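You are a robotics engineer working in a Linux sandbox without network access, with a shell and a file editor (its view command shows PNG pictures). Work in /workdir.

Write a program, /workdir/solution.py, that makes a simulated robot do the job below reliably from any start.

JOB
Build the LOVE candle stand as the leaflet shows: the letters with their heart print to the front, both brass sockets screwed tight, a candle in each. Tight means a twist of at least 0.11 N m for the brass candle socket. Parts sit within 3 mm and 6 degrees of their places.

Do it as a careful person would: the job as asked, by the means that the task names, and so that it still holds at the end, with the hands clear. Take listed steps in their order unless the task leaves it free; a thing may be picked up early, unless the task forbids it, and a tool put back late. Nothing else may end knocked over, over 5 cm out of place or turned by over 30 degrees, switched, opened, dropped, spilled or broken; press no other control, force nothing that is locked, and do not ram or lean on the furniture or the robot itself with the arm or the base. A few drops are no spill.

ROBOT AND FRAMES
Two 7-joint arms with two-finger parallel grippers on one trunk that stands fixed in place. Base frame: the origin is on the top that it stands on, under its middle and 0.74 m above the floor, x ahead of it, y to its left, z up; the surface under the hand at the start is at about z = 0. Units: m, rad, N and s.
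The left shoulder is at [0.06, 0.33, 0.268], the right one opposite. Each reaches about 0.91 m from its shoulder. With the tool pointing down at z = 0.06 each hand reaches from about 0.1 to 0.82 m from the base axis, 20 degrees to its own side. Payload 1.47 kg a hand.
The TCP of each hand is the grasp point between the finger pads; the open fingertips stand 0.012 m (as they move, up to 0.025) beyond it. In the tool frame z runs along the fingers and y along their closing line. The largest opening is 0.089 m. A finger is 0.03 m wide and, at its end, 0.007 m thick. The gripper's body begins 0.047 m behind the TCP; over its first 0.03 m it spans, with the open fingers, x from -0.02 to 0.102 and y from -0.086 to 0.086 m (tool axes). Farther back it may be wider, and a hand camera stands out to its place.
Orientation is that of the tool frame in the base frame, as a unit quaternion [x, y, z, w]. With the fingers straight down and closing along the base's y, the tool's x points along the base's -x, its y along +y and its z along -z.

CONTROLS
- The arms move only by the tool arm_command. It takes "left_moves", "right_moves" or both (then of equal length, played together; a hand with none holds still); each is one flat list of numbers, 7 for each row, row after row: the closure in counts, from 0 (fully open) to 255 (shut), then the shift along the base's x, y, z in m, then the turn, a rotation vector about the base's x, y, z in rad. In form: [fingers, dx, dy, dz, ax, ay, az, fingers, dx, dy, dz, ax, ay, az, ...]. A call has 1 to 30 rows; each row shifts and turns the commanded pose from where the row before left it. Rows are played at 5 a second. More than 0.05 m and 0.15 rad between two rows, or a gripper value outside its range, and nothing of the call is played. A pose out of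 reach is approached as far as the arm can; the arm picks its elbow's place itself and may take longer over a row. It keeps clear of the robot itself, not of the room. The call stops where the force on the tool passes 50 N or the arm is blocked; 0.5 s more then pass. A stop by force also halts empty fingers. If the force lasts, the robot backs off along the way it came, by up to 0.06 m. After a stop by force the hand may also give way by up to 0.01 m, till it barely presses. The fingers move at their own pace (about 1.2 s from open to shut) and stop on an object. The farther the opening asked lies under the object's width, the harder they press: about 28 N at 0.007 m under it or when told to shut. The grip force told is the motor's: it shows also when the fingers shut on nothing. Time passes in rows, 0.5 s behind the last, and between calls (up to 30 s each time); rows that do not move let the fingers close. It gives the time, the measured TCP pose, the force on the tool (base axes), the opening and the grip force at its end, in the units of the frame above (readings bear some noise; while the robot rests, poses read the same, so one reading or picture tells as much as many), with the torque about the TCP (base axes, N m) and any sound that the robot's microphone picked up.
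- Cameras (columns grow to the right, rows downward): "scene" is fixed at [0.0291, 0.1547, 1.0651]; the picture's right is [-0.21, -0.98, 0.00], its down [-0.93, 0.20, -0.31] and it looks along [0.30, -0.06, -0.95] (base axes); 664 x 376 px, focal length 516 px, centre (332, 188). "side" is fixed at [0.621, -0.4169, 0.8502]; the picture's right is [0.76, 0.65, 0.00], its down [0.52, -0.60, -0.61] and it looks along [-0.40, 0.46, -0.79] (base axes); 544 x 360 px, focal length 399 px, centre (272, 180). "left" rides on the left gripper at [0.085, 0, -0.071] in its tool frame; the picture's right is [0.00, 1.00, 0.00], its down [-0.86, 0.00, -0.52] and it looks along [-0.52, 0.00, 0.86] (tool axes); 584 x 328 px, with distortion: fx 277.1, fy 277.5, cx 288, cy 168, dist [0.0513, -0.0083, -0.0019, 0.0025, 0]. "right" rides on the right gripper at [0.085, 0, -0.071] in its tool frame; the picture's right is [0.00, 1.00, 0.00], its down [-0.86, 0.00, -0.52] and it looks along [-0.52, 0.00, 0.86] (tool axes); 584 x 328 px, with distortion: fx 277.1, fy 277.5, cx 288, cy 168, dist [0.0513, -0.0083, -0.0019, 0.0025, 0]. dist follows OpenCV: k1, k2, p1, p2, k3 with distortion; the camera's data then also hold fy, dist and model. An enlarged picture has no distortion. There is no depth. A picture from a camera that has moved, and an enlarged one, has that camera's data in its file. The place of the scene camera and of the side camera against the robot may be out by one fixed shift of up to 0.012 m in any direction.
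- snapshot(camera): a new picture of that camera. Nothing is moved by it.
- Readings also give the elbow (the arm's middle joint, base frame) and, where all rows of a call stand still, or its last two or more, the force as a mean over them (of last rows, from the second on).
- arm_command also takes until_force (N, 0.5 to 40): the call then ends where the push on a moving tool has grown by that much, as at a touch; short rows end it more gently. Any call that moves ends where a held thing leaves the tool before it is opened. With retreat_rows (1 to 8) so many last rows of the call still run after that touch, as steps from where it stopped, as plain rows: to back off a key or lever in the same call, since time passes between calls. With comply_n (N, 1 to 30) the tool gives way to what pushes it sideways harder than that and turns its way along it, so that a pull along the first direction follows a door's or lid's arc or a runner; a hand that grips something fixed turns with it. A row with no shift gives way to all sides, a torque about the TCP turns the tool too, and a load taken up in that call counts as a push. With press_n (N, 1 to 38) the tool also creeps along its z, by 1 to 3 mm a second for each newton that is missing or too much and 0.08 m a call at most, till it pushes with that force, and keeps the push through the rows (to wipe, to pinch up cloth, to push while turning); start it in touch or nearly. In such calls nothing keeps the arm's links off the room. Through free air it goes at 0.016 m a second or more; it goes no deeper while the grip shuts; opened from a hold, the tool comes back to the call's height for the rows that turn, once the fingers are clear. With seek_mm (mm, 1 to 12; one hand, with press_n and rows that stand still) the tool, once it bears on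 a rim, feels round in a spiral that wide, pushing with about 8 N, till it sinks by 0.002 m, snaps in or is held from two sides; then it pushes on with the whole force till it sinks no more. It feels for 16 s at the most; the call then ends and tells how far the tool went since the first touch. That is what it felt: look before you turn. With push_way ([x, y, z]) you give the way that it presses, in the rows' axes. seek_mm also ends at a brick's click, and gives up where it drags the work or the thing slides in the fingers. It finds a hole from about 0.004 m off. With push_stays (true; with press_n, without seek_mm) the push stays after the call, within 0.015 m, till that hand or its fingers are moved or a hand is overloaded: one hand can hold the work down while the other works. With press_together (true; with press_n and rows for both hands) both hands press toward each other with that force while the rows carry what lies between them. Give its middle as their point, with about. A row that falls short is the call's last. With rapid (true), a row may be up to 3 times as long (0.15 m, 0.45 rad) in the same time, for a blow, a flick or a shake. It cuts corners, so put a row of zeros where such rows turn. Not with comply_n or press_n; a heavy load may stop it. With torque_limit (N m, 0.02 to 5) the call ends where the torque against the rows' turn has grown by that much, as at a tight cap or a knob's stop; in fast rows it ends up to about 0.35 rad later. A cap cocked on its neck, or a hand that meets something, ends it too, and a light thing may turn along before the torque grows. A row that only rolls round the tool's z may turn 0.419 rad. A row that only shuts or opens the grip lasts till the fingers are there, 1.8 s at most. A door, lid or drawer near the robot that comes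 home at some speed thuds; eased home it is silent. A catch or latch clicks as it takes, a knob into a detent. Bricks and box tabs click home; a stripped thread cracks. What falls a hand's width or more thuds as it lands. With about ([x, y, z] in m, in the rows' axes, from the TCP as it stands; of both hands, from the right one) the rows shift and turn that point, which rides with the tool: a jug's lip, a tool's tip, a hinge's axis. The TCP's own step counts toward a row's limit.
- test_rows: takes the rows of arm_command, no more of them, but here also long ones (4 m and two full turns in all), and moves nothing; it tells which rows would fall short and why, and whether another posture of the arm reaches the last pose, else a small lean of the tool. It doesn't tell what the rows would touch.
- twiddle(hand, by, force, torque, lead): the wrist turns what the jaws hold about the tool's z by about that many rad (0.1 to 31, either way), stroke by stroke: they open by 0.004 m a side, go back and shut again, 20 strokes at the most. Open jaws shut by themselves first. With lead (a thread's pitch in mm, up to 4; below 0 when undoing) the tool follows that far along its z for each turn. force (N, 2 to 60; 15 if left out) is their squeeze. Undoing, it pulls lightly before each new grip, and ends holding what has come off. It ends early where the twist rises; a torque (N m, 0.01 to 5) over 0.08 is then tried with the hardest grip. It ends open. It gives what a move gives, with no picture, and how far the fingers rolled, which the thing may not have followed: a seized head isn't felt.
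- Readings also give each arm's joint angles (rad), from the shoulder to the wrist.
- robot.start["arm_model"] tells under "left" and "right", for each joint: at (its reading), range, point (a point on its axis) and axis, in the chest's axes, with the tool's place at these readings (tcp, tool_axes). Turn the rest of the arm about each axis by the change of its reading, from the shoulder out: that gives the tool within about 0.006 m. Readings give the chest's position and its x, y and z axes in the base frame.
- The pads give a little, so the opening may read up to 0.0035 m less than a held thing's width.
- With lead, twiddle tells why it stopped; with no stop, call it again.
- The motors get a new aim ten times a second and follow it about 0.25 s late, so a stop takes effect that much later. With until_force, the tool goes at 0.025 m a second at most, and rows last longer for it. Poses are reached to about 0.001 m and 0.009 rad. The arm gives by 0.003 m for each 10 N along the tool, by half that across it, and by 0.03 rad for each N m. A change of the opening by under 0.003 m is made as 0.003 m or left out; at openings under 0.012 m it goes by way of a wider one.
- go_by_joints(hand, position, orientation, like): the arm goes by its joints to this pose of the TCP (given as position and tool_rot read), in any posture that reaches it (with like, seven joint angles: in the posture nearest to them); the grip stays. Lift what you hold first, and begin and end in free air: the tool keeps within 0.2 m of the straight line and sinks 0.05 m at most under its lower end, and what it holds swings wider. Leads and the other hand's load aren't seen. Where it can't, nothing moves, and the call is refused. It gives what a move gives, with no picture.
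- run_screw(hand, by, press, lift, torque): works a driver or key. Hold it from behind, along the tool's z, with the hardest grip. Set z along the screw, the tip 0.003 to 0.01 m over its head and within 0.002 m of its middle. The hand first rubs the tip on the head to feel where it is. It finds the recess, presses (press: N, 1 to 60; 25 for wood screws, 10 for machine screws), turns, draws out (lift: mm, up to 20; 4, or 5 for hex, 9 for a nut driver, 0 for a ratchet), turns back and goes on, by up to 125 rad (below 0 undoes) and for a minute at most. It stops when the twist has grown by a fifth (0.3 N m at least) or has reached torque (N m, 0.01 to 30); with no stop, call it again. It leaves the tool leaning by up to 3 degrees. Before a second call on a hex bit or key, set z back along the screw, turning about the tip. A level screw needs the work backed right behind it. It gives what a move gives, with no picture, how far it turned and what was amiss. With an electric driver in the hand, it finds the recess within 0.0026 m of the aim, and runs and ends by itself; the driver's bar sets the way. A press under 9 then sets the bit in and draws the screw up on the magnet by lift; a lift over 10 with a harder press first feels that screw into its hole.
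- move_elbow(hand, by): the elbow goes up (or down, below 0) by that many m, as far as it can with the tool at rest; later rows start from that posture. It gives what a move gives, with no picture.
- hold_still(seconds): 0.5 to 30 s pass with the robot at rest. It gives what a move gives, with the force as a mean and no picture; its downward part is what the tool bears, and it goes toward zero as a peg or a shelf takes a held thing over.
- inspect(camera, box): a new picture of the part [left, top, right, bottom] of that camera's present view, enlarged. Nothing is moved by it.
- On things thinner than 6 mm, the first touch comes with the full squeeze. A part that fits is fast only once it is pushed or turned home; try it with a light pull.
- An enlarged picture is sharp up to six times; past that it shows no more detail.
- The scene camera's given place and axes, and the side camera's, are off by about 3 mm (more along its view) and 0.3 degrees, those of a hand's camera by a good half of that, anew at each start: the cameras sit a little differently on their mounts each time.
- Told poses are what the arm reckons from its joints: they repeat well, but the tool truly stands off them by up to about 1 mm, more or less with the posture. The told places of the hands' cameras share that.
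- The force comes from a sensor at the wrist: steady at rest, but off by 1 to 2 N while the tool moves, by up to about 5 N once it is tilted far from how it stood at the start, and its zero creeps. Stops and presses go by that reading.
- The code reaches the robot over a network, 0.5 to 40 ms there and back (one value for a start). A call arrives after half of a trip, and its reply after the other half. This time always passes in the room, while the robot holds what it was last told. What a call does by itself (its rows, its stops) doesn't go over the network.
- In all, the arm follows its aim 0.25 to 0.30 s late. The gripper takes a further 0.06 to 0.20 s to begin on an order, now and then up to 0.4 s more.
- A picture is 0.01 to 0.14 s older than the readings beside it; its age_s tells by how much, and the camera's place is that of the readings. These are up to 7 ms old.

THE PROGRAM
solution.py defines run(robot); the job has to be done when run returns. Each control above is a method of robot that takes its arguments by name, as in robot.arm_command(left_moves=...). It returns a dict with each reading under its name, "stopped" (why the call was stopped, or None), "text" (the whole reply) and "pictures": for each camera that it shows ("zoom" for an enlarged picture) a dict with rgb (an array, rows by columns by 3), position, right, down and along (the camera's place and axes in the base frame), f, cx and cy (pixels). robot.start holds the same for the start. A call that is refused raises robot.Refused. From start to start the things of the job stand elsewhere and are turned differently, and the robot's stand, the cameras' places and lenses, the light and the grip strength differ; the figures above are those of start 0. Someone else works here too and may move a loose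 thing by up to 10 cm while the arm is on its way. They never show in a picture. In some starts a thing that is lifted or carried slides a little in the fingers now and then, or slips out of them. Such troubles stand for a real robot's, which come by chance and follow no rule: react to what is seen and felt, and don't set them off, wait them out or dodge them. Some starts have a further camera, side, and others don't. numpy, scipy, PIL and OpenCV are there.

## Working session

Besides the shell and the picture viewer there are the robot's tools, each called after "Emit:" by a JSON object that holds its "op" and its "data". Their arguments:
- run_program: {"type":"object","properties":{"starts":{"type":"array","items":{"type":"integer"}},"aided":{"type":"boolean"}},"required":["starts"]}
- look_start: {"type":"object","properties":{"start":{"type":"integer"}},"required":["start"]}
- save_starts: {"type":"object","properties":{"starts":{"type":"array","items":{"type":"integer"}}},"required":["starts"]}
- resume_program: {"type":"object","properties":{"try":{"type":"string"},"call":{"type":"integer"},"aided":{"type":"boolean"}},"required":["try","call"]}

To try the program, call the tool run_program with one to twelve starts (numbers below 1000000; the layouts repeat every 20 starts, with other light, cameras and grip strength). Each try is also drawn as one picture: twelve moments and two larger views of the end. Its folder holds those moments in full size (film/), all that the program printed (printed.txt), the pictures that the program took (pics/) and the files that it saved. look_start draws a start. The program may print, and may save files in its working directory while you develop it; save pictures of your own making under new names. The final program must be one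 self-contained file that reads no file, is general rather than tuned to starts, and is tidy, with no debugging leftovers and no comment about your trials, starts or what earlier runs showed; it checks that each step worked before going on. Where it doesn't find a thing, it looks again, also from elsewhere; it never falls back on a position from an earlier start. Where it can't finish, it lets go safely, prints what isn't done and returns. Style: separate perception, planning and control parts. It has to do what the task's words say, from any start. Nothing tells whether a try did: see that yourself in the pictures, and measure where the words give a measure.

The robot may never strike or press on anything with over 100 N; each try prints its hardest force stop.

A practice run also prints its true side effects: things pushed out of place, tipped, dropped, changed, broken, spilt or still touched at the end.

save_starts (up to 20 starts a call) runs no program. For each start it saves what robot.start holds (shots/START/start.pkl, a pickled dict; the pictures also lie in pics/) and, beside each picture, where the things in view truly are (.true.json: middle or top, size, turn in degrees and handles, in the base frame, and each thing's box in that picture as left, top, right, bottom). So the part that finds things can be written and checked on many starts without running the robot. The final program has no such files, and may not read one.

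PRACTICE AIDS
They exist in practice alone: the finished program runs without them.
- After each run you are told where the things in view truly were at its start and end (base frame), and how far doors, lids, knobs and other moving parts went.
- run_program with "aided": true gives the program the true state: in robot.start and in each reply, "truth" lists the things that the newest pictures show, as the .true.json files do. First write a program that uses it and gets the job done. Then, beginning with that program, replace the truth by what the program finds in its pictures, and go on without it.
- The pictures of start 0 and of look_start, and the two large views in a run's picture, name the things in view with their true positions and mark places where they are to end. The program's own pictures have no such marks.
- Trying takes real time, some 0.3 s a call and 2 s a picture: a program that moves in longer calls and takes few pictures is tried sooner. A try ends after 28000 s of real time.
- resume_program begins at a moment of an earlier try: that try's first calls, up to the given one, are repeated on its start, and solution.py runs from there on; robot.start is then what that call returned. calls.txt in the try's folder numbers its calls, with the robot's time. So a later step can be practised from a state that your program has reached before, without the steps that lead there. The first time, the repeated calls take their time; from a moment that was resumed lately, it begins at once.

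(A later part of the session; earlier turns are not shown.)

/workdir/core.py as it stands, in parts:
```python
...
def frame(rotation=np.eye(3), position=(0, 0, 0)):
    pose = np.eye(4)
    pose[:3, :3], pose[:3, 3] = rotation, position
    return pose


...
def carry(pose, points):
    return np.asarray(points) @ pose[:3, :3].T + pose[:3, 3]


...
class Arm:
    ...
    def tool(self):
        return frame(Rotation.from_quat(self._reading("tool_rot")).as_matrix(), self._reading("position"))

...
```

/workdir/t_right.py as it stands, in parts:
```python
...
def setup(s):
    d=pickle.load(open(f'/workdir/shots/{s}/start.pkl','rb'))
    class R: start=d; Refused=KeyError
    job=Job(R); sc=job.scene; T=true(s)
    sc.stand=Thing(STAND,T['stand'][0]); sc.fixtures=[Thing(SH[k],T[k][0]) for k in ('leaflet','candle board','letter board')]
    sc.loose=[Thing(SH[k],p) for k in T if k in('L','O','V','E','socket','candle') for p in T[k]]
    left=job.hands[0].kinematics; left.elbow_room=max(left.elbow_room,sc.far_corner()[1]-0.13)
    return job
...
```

```bash
cd /workdir; f=runs/035_start218/log.txt; grep -n "DROP letter V" $f; awk '/DROP letter V/{p=1} p' $f | grep -v "steady_twist" | cut -c1-230 | head -130
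```

```text
307:!! DROP letter V 5/19 [0.344 0.331 0.188]
!! DROP letter V 5/19 [0.344 0.331 0.188]
    | heard: thud
!! SETBACK in carry_to the V has slipped out of the fingers
Setback: the V has slipped out of the fingers.
 withdraw t629 l tool(344.3 331.0 199.7 h90) w0.0 ey0.32 j4 2.68  
 withdraw t629 r tool(420.4 -385.3 299.9 h180) w28.3 ey-0.34 j4 2.22  
 go_by_joints t635 l tool(420.1 415.4 300.0 h-180) w88.8 ey0.34 j4 2.20  True
 go_by_joints t639 l tool(450.4 100.1 300.1 h-151) w88.8 ey0.32 j4 1.93  True
 go_by_joints t641 l tool(419.9 415.1 300.0 h-180) w88.8 ey0.34 j4 2.20  True
 go_by_joints t644 r tool(450.5 -99.6 299.4 h151) w88.8 ey-0.32 j4 1.93  True
 go_by_joints t646 r tool(420.0 -385.5 299.8 h180) w88.8 ey-0.34 j4 2.22  True
   search#135 stand 3s s0.67(285.0 14.2 27.0 y-94.5 t0.0) s0.66(285.0 14.2 27.0 y-94.5 t0.0) s0.44(275.8 -101.7 27.0 y-95.0 t0.0)
   search#136 letter board 2s s0.80(294.7 309.7 15.0 y0.1 t0.0) s0.80(294.7 309.7 15.0 y90.1 t0.0) s0.45(300.3 -313.1 15.0 y60.6 t0.0)
   search#137 candle board 2s s0.86(314.0 -309.3 15.0 y60.7 t0.0) s0.45(304.5 299.8 15.0 y0.0 t0.0) s0.27(317.5 -299.6 15.0 y-21.0 t0.0)
   search#138 leaflet 2s s0.59(462.9 24.3 0.0 y-91.7 t0.0) s0.48(459.4 -89.3 0.0 y-91.7 t0.0) s0.36(628.8 12.4 0.0 y85.7 t0.0)
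 go_by_joints t658 r tool(347.1 -17.7 239.8 h153) w88.8 ey-0.32 j4 2.18  True
!! posture off right [ 1.13 -0.01 -0.23  2.02 -0.    1.13  0.58] [0.836, -0.016, 0.063, 2.026, 0.002, 1.127, 0.574]
 go_by_joints t660 r tool(351.1 36.2 239.7 h-161) w88.8 ey-0.29 j4 2.03  True
   fit#139 stand s0.97 (285.7 14.5 27.0 y-94.9 t0.0) d [0.7 0.3 0. ] [ 0.   0.  -0.5]
   fit#140 socket s0.83 (298.5 164.3 27.2 y-94.9 t0.3) d [-0.3 -0.2  0.2] [0.2 0.3 0. ]
   fit#141 socket s0.75 (299.0 163.7 28.2 y-94.9 t0.2) d [ 0.2  0.4 -0.8] [ 0.2 -0.   0. ]
   fit#142 socket s0.45 (298.5 164.0 31.5 y-94.9 t0.4) d [-0.  -0.2  0.3] [ 0.1 -0.4  0. ]
   fit#143 socket s0.94 (272.5 -135.2 27.0 y-94.9 t0.3) d [ 0.3 -0.3  0. ] [ 0.  -0.3 -0. ]
   fit#144 socket s0.94 (272.8 -135.1 27.9 y-94.9 t0.7) d [ 0.2  0.  -1.1] [-0.2 -0.6  0. ]
   fit#145 socket s0.46 (272.6 -134.9 31.2 y-94.9 t0.5) d [-0.  -0.2  0. ] [-0.   0.5 -0. ]
   fit#146 L s0.93 (300.8 100.7 26.5 y-95.2 t0.2) d [-0.2 -0.4 -0.5] [ 0.  -0.2 -0.3]
   fit#147 O s0.81 (295.7 42.9 26.3 y-94.8 t0.9) d [-0.2 -0.5 -0.7] [0.2 0.9 0.1]
   fit#148 V s0.07 (291.2 -15.1 27.1 y-95.0 t0.8) d [ 0.  -0.   0.1] [ 0.1 -0.8 -0. ]
== review_seats t660 
 go_by_joints t664 r tool(371.5 -349.1 233.9 h144) w88.8 ey-0.34 j4 2.53  True
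 go_by_joints t667 r tool(363.2 -260.1 233.9 h-135) w88.8 ey-0.35 j4 2.53  True
   search#149 candle 2s s0.87(379.2 -293.7 3.0 y11.8 t0.0) s0.77(335.0 -372.4 3.0 y17.8 t0.0) s0.65(379.3 -293.4 15.0 y20.5 t0.0)
== examine t667 
 go_by_joints t671 r tool(419.8 -384.6 299.7 h-180) w88.8 ey-0.34 j4 2.22  True
 go_by_joints t673 l tool(343.6 258.9 232.7 h135) w88.8 ey0.35 j4 2.58  True
 go_by_joints t675 l tool(352.5 350.0 232.4 h-145) w88.8 ey0.34 j4 2.58  True
   search#150 V 3s s0.40(239.7 362.1 15.0 y90.2 t0.0) s0.39(239.7 362.0 15.0 y-89.8 t0.0) s0.39(239.7 362.0 15.0 y90.2 t0.0)
   search#151 E 3s s0.93(239.5 359.9 15.0 y-89.3 t0.0) s0.93(239.5 359.9 15.0 y-89.3 t0.0) s0.93(239.5 359.9 15.0 y-89.3 t0.0)
 go_by_joints t682 l tool(364.6 302.8 232.3 h175) w88.8 ey0.34 j4 2.55  True
   search#152 V 3s s0.25(250.8 374.5 26.0 y-23.0 t0.0) s0.22(249.3 378.8 26.0 y5.0 t0.0) s0.20(240.4 362.4 15.0 y89.0 t0.0)
 go_by_joints t687 l tool(299.2 379.5 232.3 h-93) w88.8 ey0.19 j4 2.69  True
   search#153 V 2s s0.23(235.2 366.7 26.0 y20.7 t0.0) s0.23(235.2 366.7 26.0 y21.0 t0.0) s0.21(248.6 370.8 26.0 y164.5 t0.0)
== examine t687 
 go_by_joints t693 l tool(397.7 286.2 219.7 h140) w88.8 ey0.34 j4 2.48  True
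 go_by_joints t697 l tool(397.1 376.6 220.3 h-139) w88.8 ey0.32 j4 2.48  True
   search#154 V 11s s0.90(409.5 327.8 5.5 y-90.5 t90.1) s0.90(409.5 327.8 5.5 y-90.5 t90.1) s0.89(409.5 327.8 5.5 y89.5 t90.1)
   fit#155 V s0.90 (409.5 327.7 5.5 y-90.5 t90.1) d [-0.1 -0.   0. ] [-0.4 -0.   0. ]
== examine t698 
== sweep t698 V
== survey t698 
 go_by_joints t730 l tool(446.1 326.9 220.1 h180) w59.9 ey0.33 j4 1.77  True
 feel_down t734 l tool(444.9 328.2 28.6 h180) w59.6 ey0.33 j4 1.97  False
 take_fallen t736 l tool(445.1 328.1 28.5 h180) w40.0 ey0.33 j4 1.97 load(409.5 327.7 5.5 y-90.5 t90.1) 
 lift t738 l tool(444.9 328.0 53.6 h180) w40.0 ey0.33 j4 1.96 load(409.3 327.6 30.6 y-90.5 t90.1) 
 feel_down t746 l tool(476.2 311.1 55.9 h-180) w40.0 ey0.39 j4 2.87 load(499.3 310.6 20.3 y-89.9 t0.3) False
!! | the left forearm leant on something, up to 13 N
!! | stopped in row 3 (left hand): the arm was blocked (forearm on something outside); the commanded pose is now the measured one
 feel_down t747 l tool(476.0 311.1 55.7 h-180) w40.0 ey0.39 j4 2.87 load(499.1 310.6 20.1 y-89.9 t0.3) True
 let_go t750 l tool(476.2 311.1 132.5 h-180) w56.0 ey0.35 j4 3.00  
 set_down t750 l tool(476.2 311.1 132.5 h-180) w56.0 ey0.35 j4 3.00  
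 withdraw t752 l tool(475.3 311.7 200.0 h-180) w56.0 ey0.29 j4 3.04  
 go_by_joints t757 l tool(500.6 380.6 220.4 h-91) w88.8 ey0.33 j4 2.15  True
== examine t758 
 go_by_joints t761 l tool(554.0 359.8 219.9 h-93) w88.8 ey0.34 j4 1.96  True
== examine t762 
 go_by_joints t767 l tool(467.2 239.8 250.1 h134) w88.8 ey0.35 j4 2.18  True
 go_by_joints t772 l tool(477.9 328.9 249.7 h-146) w88.8 ey0.35 j4 2.17  True
   search#156 V 10s s0.86(461.6 319.5 5.4 y-93.1 t89.9) s0.85(461.6 319.5 5.4 y86.9 t89.9) s0.85(461.6 319.5 5.4 y-93.1 t89.9)
   fit#157 V s0.82 (461.3 319.5 5.4 y-93.0 t89.9) d [-0.2  0.  -0. ] [-0.2  0.   0.1]
== examine t773 
== sweep t773 V
== stand_aside t773 
 go_by_joints t802 l tool(507.8 316.7 205.0 h177) w66.9 ey0.33 j4 2.17  True
 feel_down t807 l tool(509.1 316.8 23.7 h177) w66.9 ey0.34 j4 2.32  False
 take_fallen t809 l tool(509.1 316.8 23.6 h177) w48.4 ey0.34 j4 2.32 load(461.3 319.5 5.4 y-93.0 t89.9) 
 lift t811 l tool(508.8 316.7 48.7 h177) w48.4 ey0.34 j4 2.32 load(461.0 319.4 30.5 y-93.0 t89.9) 
 feel_down t819 l tool(488.4 323.9 49.1 h-48) w48.4 ey0.33 j4 2.40 load(520.2 288.1 31.1 y41.8 t90.1) False
 feel_down t823 l tool(488.4 324.1 23.8 h-48) w47.9 ey0.33 j4 2.41 load(520.2 288.3 5.8 y41.8 t90.1) True
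 let_go t826 l tool(488.6 323.8 51.3 h-48) w64.1 ey0.33 j4 2.40  
 set_down t826 l tool(488.6 323.8 51.3 h-48) w64.1 ey0.33 j4 2.40  
 withdraw t828 l tool(488.3 323.9 200.5 h-48) w64.1 ey0.33 j4 2.24  
!! posture off left [-0.24 -0.07  0.12  2.15  0.01  1.07  1.43] [-0.061, -0.073, -0.056, 2.149, -0.003, 1.065, 1.438]
 go_by_joints t833 l tool(501.4 381.7 220.0 h-91) w88.8 ey0.34 j4 2.15  True
== examine t834 
 go_by_joints t837 l tool(554.3 360.0 220.3 h-93) w88.8 ey0.34 j4 1.95  True
== examine t838 
 go_by_joints t843 l tool(467.7 239.2 250.3 h133) w88.8 ey0.35 j4 2.18  True
 go_by_joints t847 l tool(477.8 329.7 250.4 h-146) w88.8 ey0.35 j4 2.18  True
   search#158 V 11s s0.84(520.1 289.6 5.6 y42.3 t90.1) s0.83(520.1 289.6 5.6 y-137.7 t90.1) s0.83(520.1 289.6 5.6 y-137.7 t90.1)
   fit#159 V s0.87 (520.0 289.6 5.8 y42.2 t90.1) d [-0.1  0.   0.1] [-0.5  0.4 -0. ]
== examine t849 
== sweep t849 V
== stand_aside t849 
 go_by_joints t870 l tool(483.4 330.1 204.2 h132) w66.9 ey0.37 j4 2.62  True
 feel_down t874 l tool(483.6 329.2 27.7 h132) w66.9 ey0.31 j4 2.54  False
 take_fallen t876 l tool(483.6 329.3 27.7 h132) w46.5 ey0.31 j4 2.54 load(520.0 289.6 5.8 y42.2 t90.1) 
 lift t878 l tool(483.5 329.5 52.6 h132) w41.2 ey0.32 j4 2.56 load(519.9 289.7 30.8 y42.1 t90.3) 
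 feel_down t889 l tool(400.0 69.0 75.6 h90) w41.2 ey0.20 j4 1.81 load(400.4 91.2 21.8 y0.0 t0.2) False
!! SETBACK in feel_down the V has slipped out of the fingers
Setback: the V has slipped out of the fingers.
 withdraw t895 l tool(399.9 68.8 200.2 h90) w0.0 ey0.22 j4 1.71  
 withdraw t895 r tool(419.8 -384.6 299.7 h-180) w88.8 ey-0.34 j4 2.22  
 go_by_joints t900 l tool(419.1 415.3 300.3 h-180) w88.8 ey0.35 j4 2.20  True
 go_by_joints t903 l tool(449.8 99.8 299.9 h-151) w88.8 ey0.32 j4 1.93  True
 go_by_joints t906 l tool(420.1 414.6 300.3 h-180) w88.8 ey0.34 j4 2.20  True
 go_by_joints t908 r tool(450.6 -100.9 300.2 h151) w88.8 ey-0.32 j4 1.93  True
 go_by_joints t911 r tool(420.4 -386.1 299.9 h-180) w88.8 ey-0.34 j4 2.22  True
   search#160 stand 3s s0.66(284.9 14.3 27.0 y-94.5 t0.0) s0.66(284.9 14.3 27.0 y-94.5 t0.0) s0.46(275.9 -101.6 27.0 y-94.7 t0.0)
   search#161 letter board 2s s0.73(294.3 310.0 15.0 y90.1 t0.0) s0.73(294.3 310.0 15.0 y0.1 t0.0) s0.73(294.3 310.0 15.0 y90.1 t0.0)
   search#162 candle board 2s s0.86(313.9 -309.2 15.0 y60.7 t0.0) s0.86(313.9 -309.2 15.0 y-29.3 t0.0) s0.47(309.6 300.2 15.0 y90.2 t0.0)
   search#163 leaflet 2s s0.61(462.8 21.0 0.0 y-91.7 t0.0) s0.40(628.4 12.0 -0.0 y85.2 t0.0) s0.24(480.2 -93.6 0.0 y-86.0 t0.0)
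 go_by_joints t923 r tool(347.2 -18.1 239.8 h153) w88.8 ey-0.32 j4 2.17  True
!! posture off right [ 1.13 -0.01 -0.23  2.02 -0.    1.13  0.58] [0.843, -0.01, 0.056, 2.016, 0.002, 1.138, 0.578]
 go_by_joints t925 r tool(351.0 36.5 240.2 h-162) w88.8 ey-0.29 j4 2.02  True
   fit#164 stand s0.97 (285.6 14.5 27.0 y-94.9 t0.0) d [0.7 0.2 0. ] [ 0.   0.  -0.4]
   fit#165 socket s0.91 (298.3 164.4 26.8 y-94.9 t0.3) d [-0.4 -0.2 -0.2] [ 0.2  0.2 -0. ]
   fit#166 socket s0.84 (298.9 163.7 27.9 y-94.9 t0.1) d [ 0.2  0.4 -1.1] [-0.  -0.1  0. ]
   fit#167 socket s0.48 (298.2 164.1 31.1 y-94.9 t0.3) d [-0.1 -0.3 -0.1] [-0.  -0.3 -0. ]
   fit#168 socket s0.94 (272.4 -135.1 27.2 y-94.9 t0.3) d [ 0.2 -0.3  0.2] [ 0.  -0.3  0. ]
   fit#169 socket s0.93 (272.7 -135.0 28.0 y-94.9 t0.6) d [ 0.1  0.  -1. ] [-0.2 -0.6 -0. ]
   fit#170 socket s0.77 (273.4 -134.4 29.0 y-94.9 t0.3) d [-0.5  0.7 -2.2] [-0.  -0.3  0. ]
   fit#171 L s0.96 (300.5 100.7 26.2 y-95.2 t0.2) d [-0.2 -0.5 -0.8] [ 0.  -0.2 -0.3]
   fit#172 O s0.81 (295.6 42.9 26.2 y-94.8 t0.9) d [-0.1 -0.5 -0.8] [0.2 0.9 0.2]
   fit#173 V s0.08 (291.0 -15.2 27.0 y-94.6 t0.7) d [ 0.2 -0.  -0. ] [-0.3 -0.7  0.3]
== review_seats t925 
 go_by_joints t929 r tool(371.6 -348.5 234.0 h145) w88.8 ey-0.34 j4 2.53  True
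 go_by_joints t932 r tool(362.6 -260.8 233.9 h-135) w88.8 ey-0.35 j4 2.53  True
   search#174 candle 2s s0.86(379.3 -293.9 3.0 y6.8 t0.0) s0.71(335.3 -372.4 3.0 y19.9 t0.0) s0.62(379.4 -293.6 15.0 y8.9 t0.0)
== examine t932 
 go_by_joints t935 r tool(419.9 -386.9 299.8 h-180) w88.8 ey-0.34 j4 2.22  True
```

View /workdir/runs/035_start218/film.png

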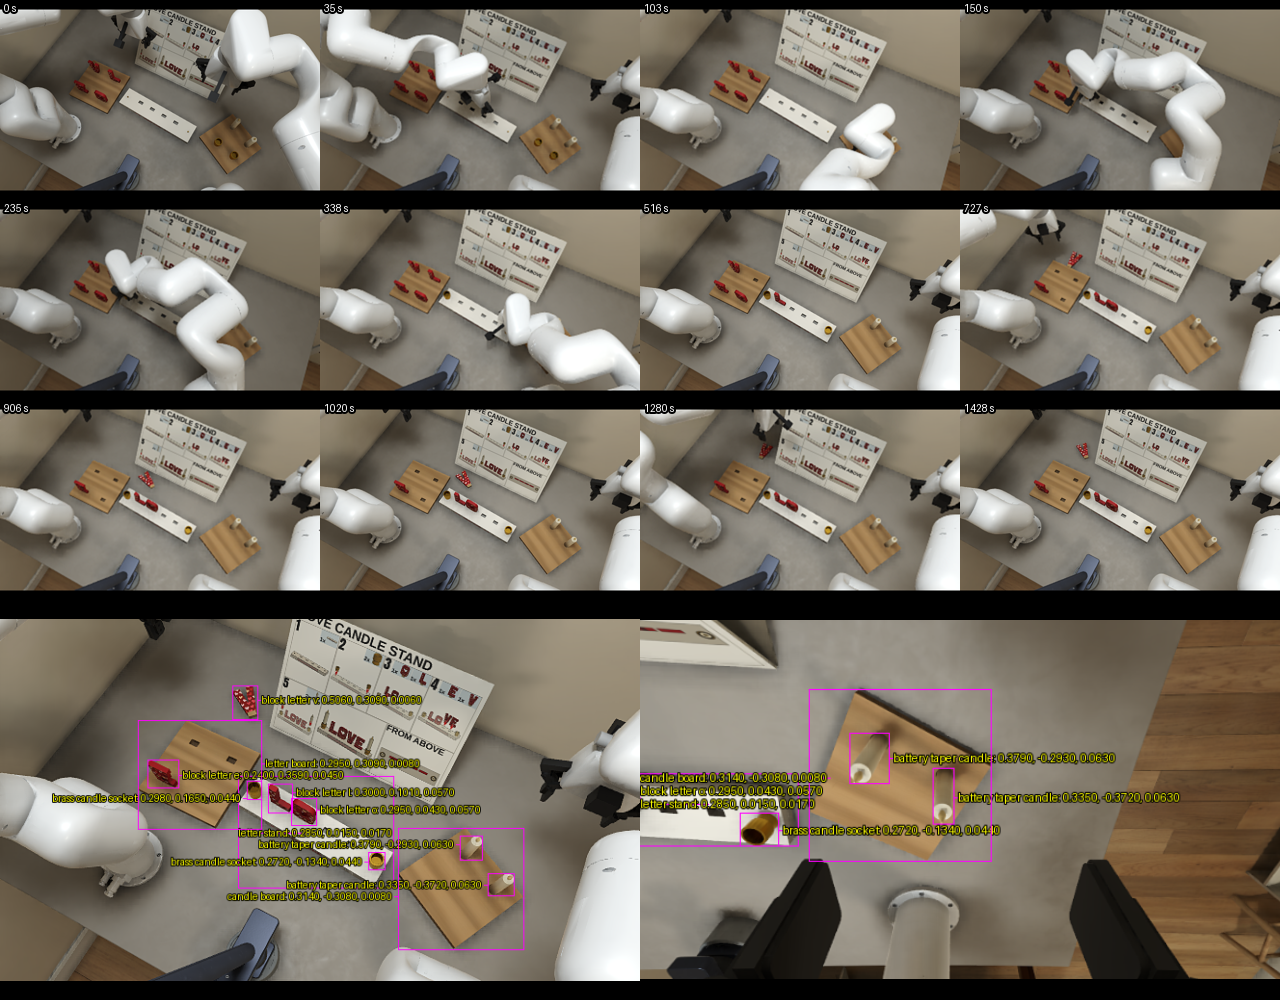

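```bash
cd /workdir; f=runs/035_start218/log.txt; awk '/t935 r tool/{p=1} p' $f | grep -v "steady_twist\|go_by_joints\|fit#.*\(socket\|stand\| L \| O \)\|search#.*\(board\|leaflet\|stand\|candle\| E \)\|== examine\|posture off" | cut -c1-200 | head -90
```

```text
   search#175 V 3s s0.37(239.7 361.8 15.0 y-89.9 t0.0) s0.36(239.7 361.7 15.0 y90.1 t0.0) s0.36(239.7 361.8 15.0 y90.1 t0.0)
   search#177 V 3s s0.22(246.9 378.8 26.0 y5.2 t0.0) s0.20(237.1 359.5 26.0 y89.8 t0.0) s0.20(240.0 363.2 15.0 y90.3 t0.0)
   search#178 V 2s s0.23(235.3 366.0 26.0 y21.6 t0.0) s0.21(240.5 363.2 26.0 y-94.9 t0.0) s0.21(235.6 366.9 26.0 y19.0 t0.0)
   search#179 V 11s s0.87(402.8 103.3 5.2 y-29.0 t89.7) s0.87(402.8 103.3 5.2 y151.0 t89.7) s0.87(402.8 103.3 5.2 y151.1 t89.8)
   fit#180 V s0.85 (402.7 102.9 6.1 y-28.8 t90.1) d [-0.1 -0.4  0.7] [-0.5 -0.1  0.1]
== sweep t961 V
== survey t961 
 feel_down t992 r tool(422.8 142.5 28.2 h-119) w70.0 ey-0.18 j4 2.09  False
!! SETBACK in take_fallen the fingers missed the V
Setback: the fingers missed the V.
 withdraw t997 l tool(420.4 413.2 299.9 h-180) w88.8 ey0.35 j4 2.20  
!! SETBACK in withdraw the right hand did not get there: out of reach
Setback: the right hand did not get there: out of reach.
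 withdraw t999 l tool(420.4 413.2 299.9 h-180) w88.8 ey0.35 j4 2.20  
 withdraw t1000 r tool(422.8 142.2 200.5 h-119) w69.2 ey-0.25 j4 2.02  
   fit#194 V s0.07 (290.9 -15.4 27.1 y-94.9 t1.3) d [ 0.2 -0.1  0.1] [ 0.2 -1.3  0.1]
== review_seats t1027 
   search#196 V 2s s0.38(239.5 362.1 15.0 y90.1 t0.0) s0.38(239.5 362.0 15.0 y-89.9 t0.0) s0.38(239.5 362.0 15.0 y90.0 t0.0)
   search#198 V 3s s0.20(241.0 361.9 15.0 y90.7 t0.0) s0.20(249.3 370.7 26.0 y-13.9 t0.0) s0.18(237.0 362.6 26.0 y-90.4 t0.0)
   search#199 V 2s s0.22(240.2 362.9 26.0 y83.8 t0.0) s0.21(250.1 347.2 26.0 y-6.9 t0.0) s0.21(240.2 363.0 26.0 y-96.3 t0.0)
   search#200 V 10s s0.80(399.1 116.5 5.4 y150.3 t90.0) s0.80(399.1 116.5 5.3 y-29.7 t89.9) s0.79(399.1 116.5 5.4 y150.3 t89.9)
   fit#201 V s0.83 (398.9 116.4 5.5 y150.3 t90.0) d [-0.1 -0.1  0.1] [ 0.1  0.2 -0. ]
== sweep t1064 V
== survey t1064 
 feel_down t1099 r tool(421.7 153.1 28.7 h-120) w66.9 ey-0.18 j4 2.06  False
!! SETBACK in take_fallen the fingers missed the V
Setback: the fingers missed the V.
 withdraw t1102 l tool(419.8 414.1 299.7 h180) w88.8 ey0.35 j4 2.21  
!! SETBACK in withdraw the right hand did not get there: out of reach
Setback: the right hand did not get there: out of reach.
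 withdraw t1105 l tool(419.8 414.1 299.7 h180) w88.8 ey0.35 j4 2.21  
 withdraw t1106 r tool(420.9 153.3 199.8 h-120) w66.9 ey-0.25 j4 1.99  
   fit#215 V s0.07 (290.9 -15.2 27.2 y-94.7 t1.1) d [ 0.2 -0.   0.2] [ 0.  -1.1  0.2]
== review_seats t1134 
   search#217 V 2s s0.38(239.5 361.8 15.0 y-89.9 t0.0) s0.37(239.5 361.7 15.0 y90.1 t0.0) s0.36(239.5 361.7 15.0 y-89.9 t0.0)
   search#219 V 3s s0.33(410.3 199.7 11.0 y99.0 t0.0) s0.30(400.7 196.2 0.0 y78.1 t0.0) s0.27(400.7 197.5 11.0 y76.3 t0.0)
   search#220 V 4s s0.33(407.7 190.0 0.0 y92.2 t0.0) s0.33(400.0 199.0 11.0 y-6.7 t0.0) s0.33(402.8 203.5 11.0 y75.9 t0.0)
   search#221 V 10s s0.80(396.1 129.4 4.7 y154.2 t89.8) s0.80(396.1 129.4 4.7 y-25.8 t89.8) s0.57(438.5 181.4 -5.8 y-64.4 t101.0)
   fit#222 V s0.81 (395.7 128.9 5.0 y154.3 t90.3) d [-0.4 -0.5  0.1] [-0.4  0.4  0.1]
== sweep t1172 V
== survey t1172 
 feel_down t1199 l tool(411.3 162.5 27.9 h-115) w60.8 ey0.31 j4 2.40  False
 take_fallen t1201 l tool(411.4 162.6 28.1 h-115) w40.3 ey0.31 j4 2.40 load(395.7 128.9 5.0 y154.3 t90.3) 
 lift t1202 l tool(411.4 162.1 52.7 h-115) w40.3 ey0.31 j4 2.40 load(395.7 128.4 29.6 y154.3 t90.3) 
!! swing with load 1.0 [0.41 0.16 0.05] [0.15 0.2  0.04 2.4  0.78 0.88 0.7 ] -> [0.48 0.31 0.05] [-0.12  0.65  0.21  2.85  0.11 -1.34 -0.1 ]
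 feel_down t1218 l tool(477.2 311.1 59.1 h-180) w39.2 ey0.35 j4 2.88 load(500.5 310.4 22.1 y89.9 t0.3) False
!! | the left forearm leant on something, up to 58 N
!! | stopped in row 8 (left hand): the arm was blocked (forearm on something outside); the commanded pose is now the measured one
 feel_down t1220 l tool(473.6 312.2 64.8 h-180) w39.2 ey0.35 j4 2.90 load(497.1 311.6 27.9 y90.0 t0.3) True
 let_go t1224 l tool(472.9 312.7 140.1 h-180) w55.2 ey0.33 j4 3.02  
 set_down t1224 l tool(472.9 312.7 140.1 h-180) w55.2 ey0.33 j4 3.02  
 withdraw t1225 l tool(473.6 312.8 200.0 h-180) w55.2 ey0.31 j4 3.05  
   search#223 V 11s s0.91(475.8 303.4 5.8 y93.4 t90.0) s0.91(475.8 303.4 5.8 y-86.6 t90.0) s0.90(475.8 303.4 5.8 y-86.6 t90.0)
   fit#224 V s0.90 (475.9 303.5 5.9 y93.4 t90.1) d [ 0.1  0.  -0. ] [-0.   0.1 -0. ]
== sweep t1238 V
== stand_aside t1238 
!! swing none -1.0 [ 0.42 -0.39  0.3 ] [ 0.01 -0.39 -0.13  2.22 -0.05  1.31 -0.1 ] -> [0.48 0.3  0.03] [ 0.91  1.16  0.42  1.07 -1.42  0.99  1.85]
 feel_down t1296 r tool(483.1 304.0 27.5 h-177) w53.5 ey-0.09 j4 1.07  False
 take_fallen t1298 r tool(482.6 305.4 29.5 h-177) w31.6 ey-0.09 j4 1.06 load(475.9 303.5 5.9 y93.4 t90.1) 
    | stopped in row 5 (right hand): the held thing left the tool; the commanded pose is now the measured one
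!! SETBACK in lift the V has slipped out of the fingers
Setback: the V has slipped out of the fingers.
 withdraw t1299 l tool(420.5 414.6 299.8 h-180) w88.8 ey0.34 j4 2.20  
 withdraw t1301 r tool(481.8 304.9 200.3 h-177) w0.0 ey-0.11 j4 1.07  
!! swing none -1.0 [0.48 0.3  0.2 ] [ 0.91  0.9   0.45  1.07 -1.22  1.13  1.6 ] -> [ 0.42 -0.39  0.3 ] [ 0.02 -0.39 -0.14  2.22 -0.06  1.32 -0.1 ]
   fit#238 V s0.06 (290.9 -15.1 27.0 y-94.5 t0.1) d [-0.  -0.2  0. ] [-0.1  0.   0.4]
== review_seats t1335 
   search#240 V 3s s0.39(239.7 361.8 15.0 y90.0 t0.0) s0.38(239.7 361.8 15.0 y-89.9 t0.0) s0.38(239.7 361.8 15.0 y-90.0 t0.0)
   search#242 V 3s s0.20(237.2 362.4 15.0 y-84.2 t0.0) s0.19(237.1 361.2 26.0 y-90.8 t0.0) s0.19(237.1 361.1 26.0 y89.3 t0.0)
   search#243 V 1s s0.28(239.5 362.6 15.0 y87.4 t0.0) s0.23(239.6 362.4 15.0 y-91.7 t0.0) s0.19(229.2 366.5 26.0 y55.2 t0.0)
   search#244 V 10s s0.89(486.4 319.5 5.9 y89.8 t89.9) s0.89(486.4 319.5 5.9 y-90.2 t89.9) s0.62(551.1 304.1 -6.1 y84.5 t88.0)
   fit#245 V s0.88 (486.0 319.4 5.9 y89.9 t89.9) d [-0.3 -0.1 -0. ] [-0.4  0.   0. ]
== sweep t1380 V
== survey t1380 
 feel_down t1416 l tool(533.0 319.7 24.0 h180) w66.9 ey0.36 j4 2.23  False
 take_fallen t1418 l tool(533.1 319.2 24.0 h180) w47.9 ey0.36 j4 2.23 load(486.0 319.4 5.9 y89.9 t89.9) 
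 lift t1420 l tool(533.5 319.3 49.4 h180) w47.9 ey0.35 j4 2.23 load(486.4 319.5 31.3 y89.9 t89.9) 
    | heard: thud
    | stopped in row 12 (left hand): the held thing left the tool; the commanded pose is now the measured one
!! SETBACK in set_down the V has slipped out of the fingers
Setback: the V has slipped out of the fingers.
 withdraw t1425 l tool(513.1 320.8 199.8 h-117) w0.0 ey0.33 j4 2.15  
 withdraw t1425 r tool(420.0 -385.4 299.9 h-180) w88.8 ey-0.34 j4 2.22  
Not done: letter V, letter E, candle by the L, candle by the E
max left elbow over room 0.000 t 1428.0
```

```bash
cd /workdir; d=runs/035_start218; ls $d; grep -n "99[2-9]\.\|1000\." $d/calls.txt | cut -c1-260 | head -20; grep -n -A6 "feel_down t992" $d/log.txt | cut -c1-250; grep -rh "forearm\|upper arm\|wrist leant\|leant" runs/0[23]*/log.txt | sort | uniq -c | sort -rn | head; cat t_right.py
```

```text
calls.txt
film
film.png
log.txt
pics
printed.txt
solution.py
trace.pkl
595:595 992.3 s arm_command
596:596 994.2 s arm_command
597:597 996.9 s arm_command
598:598 999.3 s arm_command
599:599 1000.3 s arm_command
455: feel_down t992 r tool(422.8 142.5 28.2 h-119) w70.0 ey-0.18 j4 2.09  False
456-!! SETBACK in take_fallen the fingers missed the V
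457-Setback: the fingers missed the V.
458- withdraw t997 l tool(420.4 413.2 299.9 h-180) w88.8 ey0.35 j4 2.20  
459-!! SETBACK in withdraw the right hand did not get there: out of reach
460-Setback: the right hand did not get there: out of reach.
461- withdraw t999 l tool(420.4 413.2 299.9 h-180) w88.8 ey0.35 j4 2.20  
      1 !! | the left forearm leant on something, up to 58 N
      1 !! | the left forearm leant on something, up to 13 N
      1 !! | stopped in row 8 (left hand): the arm was blocked (forearm on something outside); the commanded pose is now the measured one
      1 !! | stopped in row 3 (left hand): the arm was blocked (forearm on something outside); the commanded pose is now the measured one
from data import *
import sys,time
from multiprocessing import Pool
def setup(s):
    d=pickle.load(open(f'/workdir/shots/{s}/start.pkl','rb'))
    class R: start=d; Refused=KeyError
    job=Job(R); sc=job.scene; T=true(s)
    sc.stand=Thing(STAND,T['stand'][0]); sc.fixtures=[Thing(SH[k],T[k][0]) for k in ('leaflet','candle board','letter board')]
    sc.loose=[Thing(SH[k],p) for k in T if k in('L','O','V','E','socket','candle') for p in T[k]]
    left=job.hands[0].kinematics; left.elbow_room=max(left.elbow_room,sc.far_corner()[1]-0.13)
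    return job
def one(i):
    rng=np.random.default_rng(i); s=rng.integers(20); job=setup(s); sc=job.scene
    k=rng.integers(8)
    for seat in SEATS[:k+1]:
        part=[p for p in sc.loose if p.shape is seat.shape][0]; src=part.middle; sc.loose.remove(part)
        if seat is not SEATS[k]: sc.filled.append(seat)
    shape=SEATS[k].shape; rests=fallen_rests(shape); rests=rests+[r for r in rests if abs(r[2,1])>0.9]*2
    while True:
        c=src+(sc.seat_pose(seat)[:3,3]-src)*rng.random()+rng.normal(size=3)*0.05
        pl=np.array([[c[0],c[1],0,rng.random()*6.28]]); pl[:,2]=ground_under(pl,sc.things())
        part=Thing(shape,spread_over(shape,rests[rng.integers(len(rests))],pl)[0])
        P=carry(part.pose,shape.skin)
        if all(min(so.distance(carry(inverse(p),P)).min() for so in sh.solids)>-1e-4 for sh,p in sc.things()): break
    free=lambda part: all(min(so.distance(carry(inverse(p),carry(part.pose,shape.skin))).min() for so in sh.solids)>-1e-4 for sh,p in sc.things()) and ground_under(part.middle[None],sc.things())[0]==pl[0,2]
    a=rng.random()*6.28
    for _ in range(60*(i%3>0)):
        nxt=Thing(shape,shift(2*MM*np.cos(a),2*MM*np.sin(a))@part.pose)
        if not free(nxt): break
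        part=nxt
    o=f'{i} lay{s} {shape.name} {part.middle.round(2)} t{np.degrees(tilt_of(part.pose)):.0f}'; t=time.time()
    for step in range(5):
        opts=[]
        for h in job.surveyor.hands_for(part.middle):
            ob=h.obstacles(); opts.append((plan_righting(h.kinematics,ob,part,free_spots(sc,h.kinematics,ob)),h))
        pl,h=min(opts,key=lambda o:o[0].cost)
        if pl.grasp is None:
            d,h=min(((plan_drag(h.kinematics,h.obstacles(),part),h) for h in job.hands),key=lambda o:o[0].cost)
            if d.start is None: o+=' | NONE'; break
            w=(d.end-d.start)[:3,3]; o+=f' | drag {h.side[0]} {d.cost:.1f} {(w[:2]*1e3).round()}'
            part=Thing(shape,shift(*w)@part.pose); continue
        o+=f' | {h.side[0]} c{pl.cost:.1f} lean{np.pi-tilt_of(pl.source@pl.grasp.tool):.1f} w{pl.grasp.width*1e3:.0f}+{pl.grasp.room*1e3:.0f} t{np.degrees(tilt_of(pl.target)):.0f}'
        part=Thing(shape,grounded(shape,pl.target))
        if tilt_of(part.pose)<0.05:
            p2=job.plan_for(seat,part); o+=f' | fill {p2[1].side[0]} {p2[0].cost:.1f}'; break
    return o+f' {time.time()-t:.0f}s'
if __name__=='__main__':
    np.set_printoptions(precision=2)
    with Pool(2) as p:
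        for o in p.imap(one,range(int(sys.argv[1]),int(sys.argv[2]))): print(o,flush=True)
```

```bash
cd /workdir; cat > t_fa.py <<'E'
from t_right import *
np.set_printoptions(precision=3,suppress=True,linewidth=200)
job=setup(18); K=job.hands[0].kinematics
print(K.points,K.axes,K.rest,K.tool[:3,3],sep='\n')
def pts(q):
    chain,points=np.eye(4),[]
    for point,axis,angle in zip(K.points,K.axes,q-K.rest):
        points.append(carry(chain,point)); spin=cv2.Rodrigues(axis*angle)[0]; chain=chain@frame(spin,point-spin@point)
    return np.array(points),chain@K.tool
q=np.array([-0.12,0.65,0.21,2.85,0.11,-1.34,-0.1]); P,T=pts(q); print(P,T)
P,T=pts(np.zeros(7)); print(P,T)
E
python t_fa.py; cat > solution.py <<'E'
def run(robot):
    print(robot.start['text'][:1500])
E
```

```text
[[0.06  0.33  0.268]
 [0.06  0.33  0.268]
 [0.008 0.422 0.541]
 [0.047 0.392 0.559]
 [0.317 0.169 0.588]
 [0.317 0.169 0.588]
 [0.373 0.118 0.491]]
[[ 0.     0.    -1.   ]
 [ 0.872  0.489  0.   ]
 [ 0.177 -0.315 -0.932]
 [ 0.642  0.755 -0.134]
 [-0.743  0.656  0.136]
 [ 0.662  0.75  -0.   ]
 [ 0.     0.     1.   ]]
[ 1.06  -0.37  -0.379  2.054 -0.135  1.434 -2.417]
[0.373 0.118 0.341]
[[0.06  0.33  0.268]
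 [0.06  0.33  0.268]
 [0.236 0.351 0.501]
 [0.278 0.345 0.47 ]
 [0.232 0.303 0.125]
 [0.232 0.303 0.125]
 [0.355 0.311 0.134]] [[ 0.554  0.001  0.833  0.479]
 [ 0.005 -1.    -0.002  0.311]
 [ 0.833  0.005 -0.554  0.051]
 [ 0.     0.     0.     1.   ]]
[[ 0.06   0.33   0.268]
 [ 0.06   0.33   0.268]
 [ 0.06   0.33   0.561]
 [ 0.112  0.33   0.561]
 [ 0.035  0.33   0.904]
 [ 0.035  0.33   0.904]
 [-0.041  0.33   1.001]] [[-1.     0.001 -0.    -0.041]
 [-0.001 -1.    -0.     0.33 ]
 [-0.    -0.     1.     1.15 ]
 [ 0.     0.     0.     1.   ]]
```

Emit:
{"op": "resume_program", "data": {"try": "035_start218", "call": 598, "aided": true}}

```text
start 218: the program ran to its end; ended at 999 s after 0 calls; force stops 0; side effects: none; picture: runs/036_start218/film.png
truly, at the start (base frame, m): letter stand middle [0.284, 0.014, 0.017], turned -95.0 degrees; block letter l middle [0.35, 0.26, 0.045], turned -90.0 degrees; block letter o middle [0.24, 0.259, 0.045], turned -90.0 degrees; block letter v middle [0.35, 0.36, 0.045], turned -90.0 degrees; block letter e middle [0.24, 0.36, 0.045], turned -90.0 degrees; battery taper candle middle [0.379, -0.293, 0.063], turned -119.0 degrees; battery taper candle middle [0.335, -0.372, 0.063], turned -119.0 degrees; brass candle socket middle [0.285, -0.261, 0.032], turned -22.0 degrees; brass candle socket middle [0.264, -0.336, 0.032], turned 30.0 degrees; leaflet middle [0.56, 0.016, 0.133], turned -92.0 degrees; letter board middle [0.295, 0.31, 0.008], turned -90.0 degrees; candle board middle [0.314, -0.308, 0.008], turned -119.0 degrees
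truly, at the end (base frame, m): letter stand middle [0.285, 0.015, 0.017], turned -95.0 degrees; block letter l middle [0.3, 0.101, 0.057], turned -95.0 degrees; block letter o middle [0.295, 0.043, 0.057], turned -95.0 degrees; block letter v middle [0.415, 0.143, 0.006], turned -30.0 degrees; block letter e middle [0.24, 0.359, 0.045], turned -90.0 degrees; battery taper candle middle [0.379, -0.293, 0.063], turned -119.0 degrees; battery taper candle middle [0.335, -0.372, 0.063], turned -119.0 degrees; brass candle socket middle [0.298, 0.165, 0.044], turned -106.0 degrees; brass candle socket middle [0.272, -0.134, 0.044], turned 2.0 degrees; leaflet middle [0.56, 0.016, 0.133], turned -92.0 degrees; letter board middle [0.295, 0.309, 0.008], turned -90.0 degrees
time_s: 999.3
left_position: [0.4204, 0.4132, 0.3002]
left_tool_rot: [1.0, 0.0, 0.0, 0.001]
left_ft_force: [0.3, 0.5, -0.7]
left_torque: [-0.08, 0.04, 0.01]
left_width: 0.0888
left_gripper_force: 0.0
left_joint angles: [0.045, -0.382, -0.23, 2.201, -0.086, 1.314, -0.147]
left_elbow: [-0.0012, 0.3449, 0.559]
right_position: [0.4228, 0.1415, 0.1881]
right_tool_rot: [0.843, 0.5, 0.174, -0.098]
right_ft_force: [1.2, -0.7, -0.4]
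right_torque: [0.12, 0.15, 0.07]
right_width: 0.0692
right_gripper_force: 0.1
right_joint angles: [0.848, 0.22, 0.059, 2.035, 0.096, 0.49, -0.244]
right_elbow: [0.1341, -0.2421, 0.5431]
right joints allow a turn about the tool's z of: [3.491, -2.967]
chest position: [0.0, 0.0001, 0.2679]
chest axes: [[1.0, 0.0, 0.0], [0.0, 1.0, 0.0], [0.0, 0.0, 1.0]]
stops so far: 1
```

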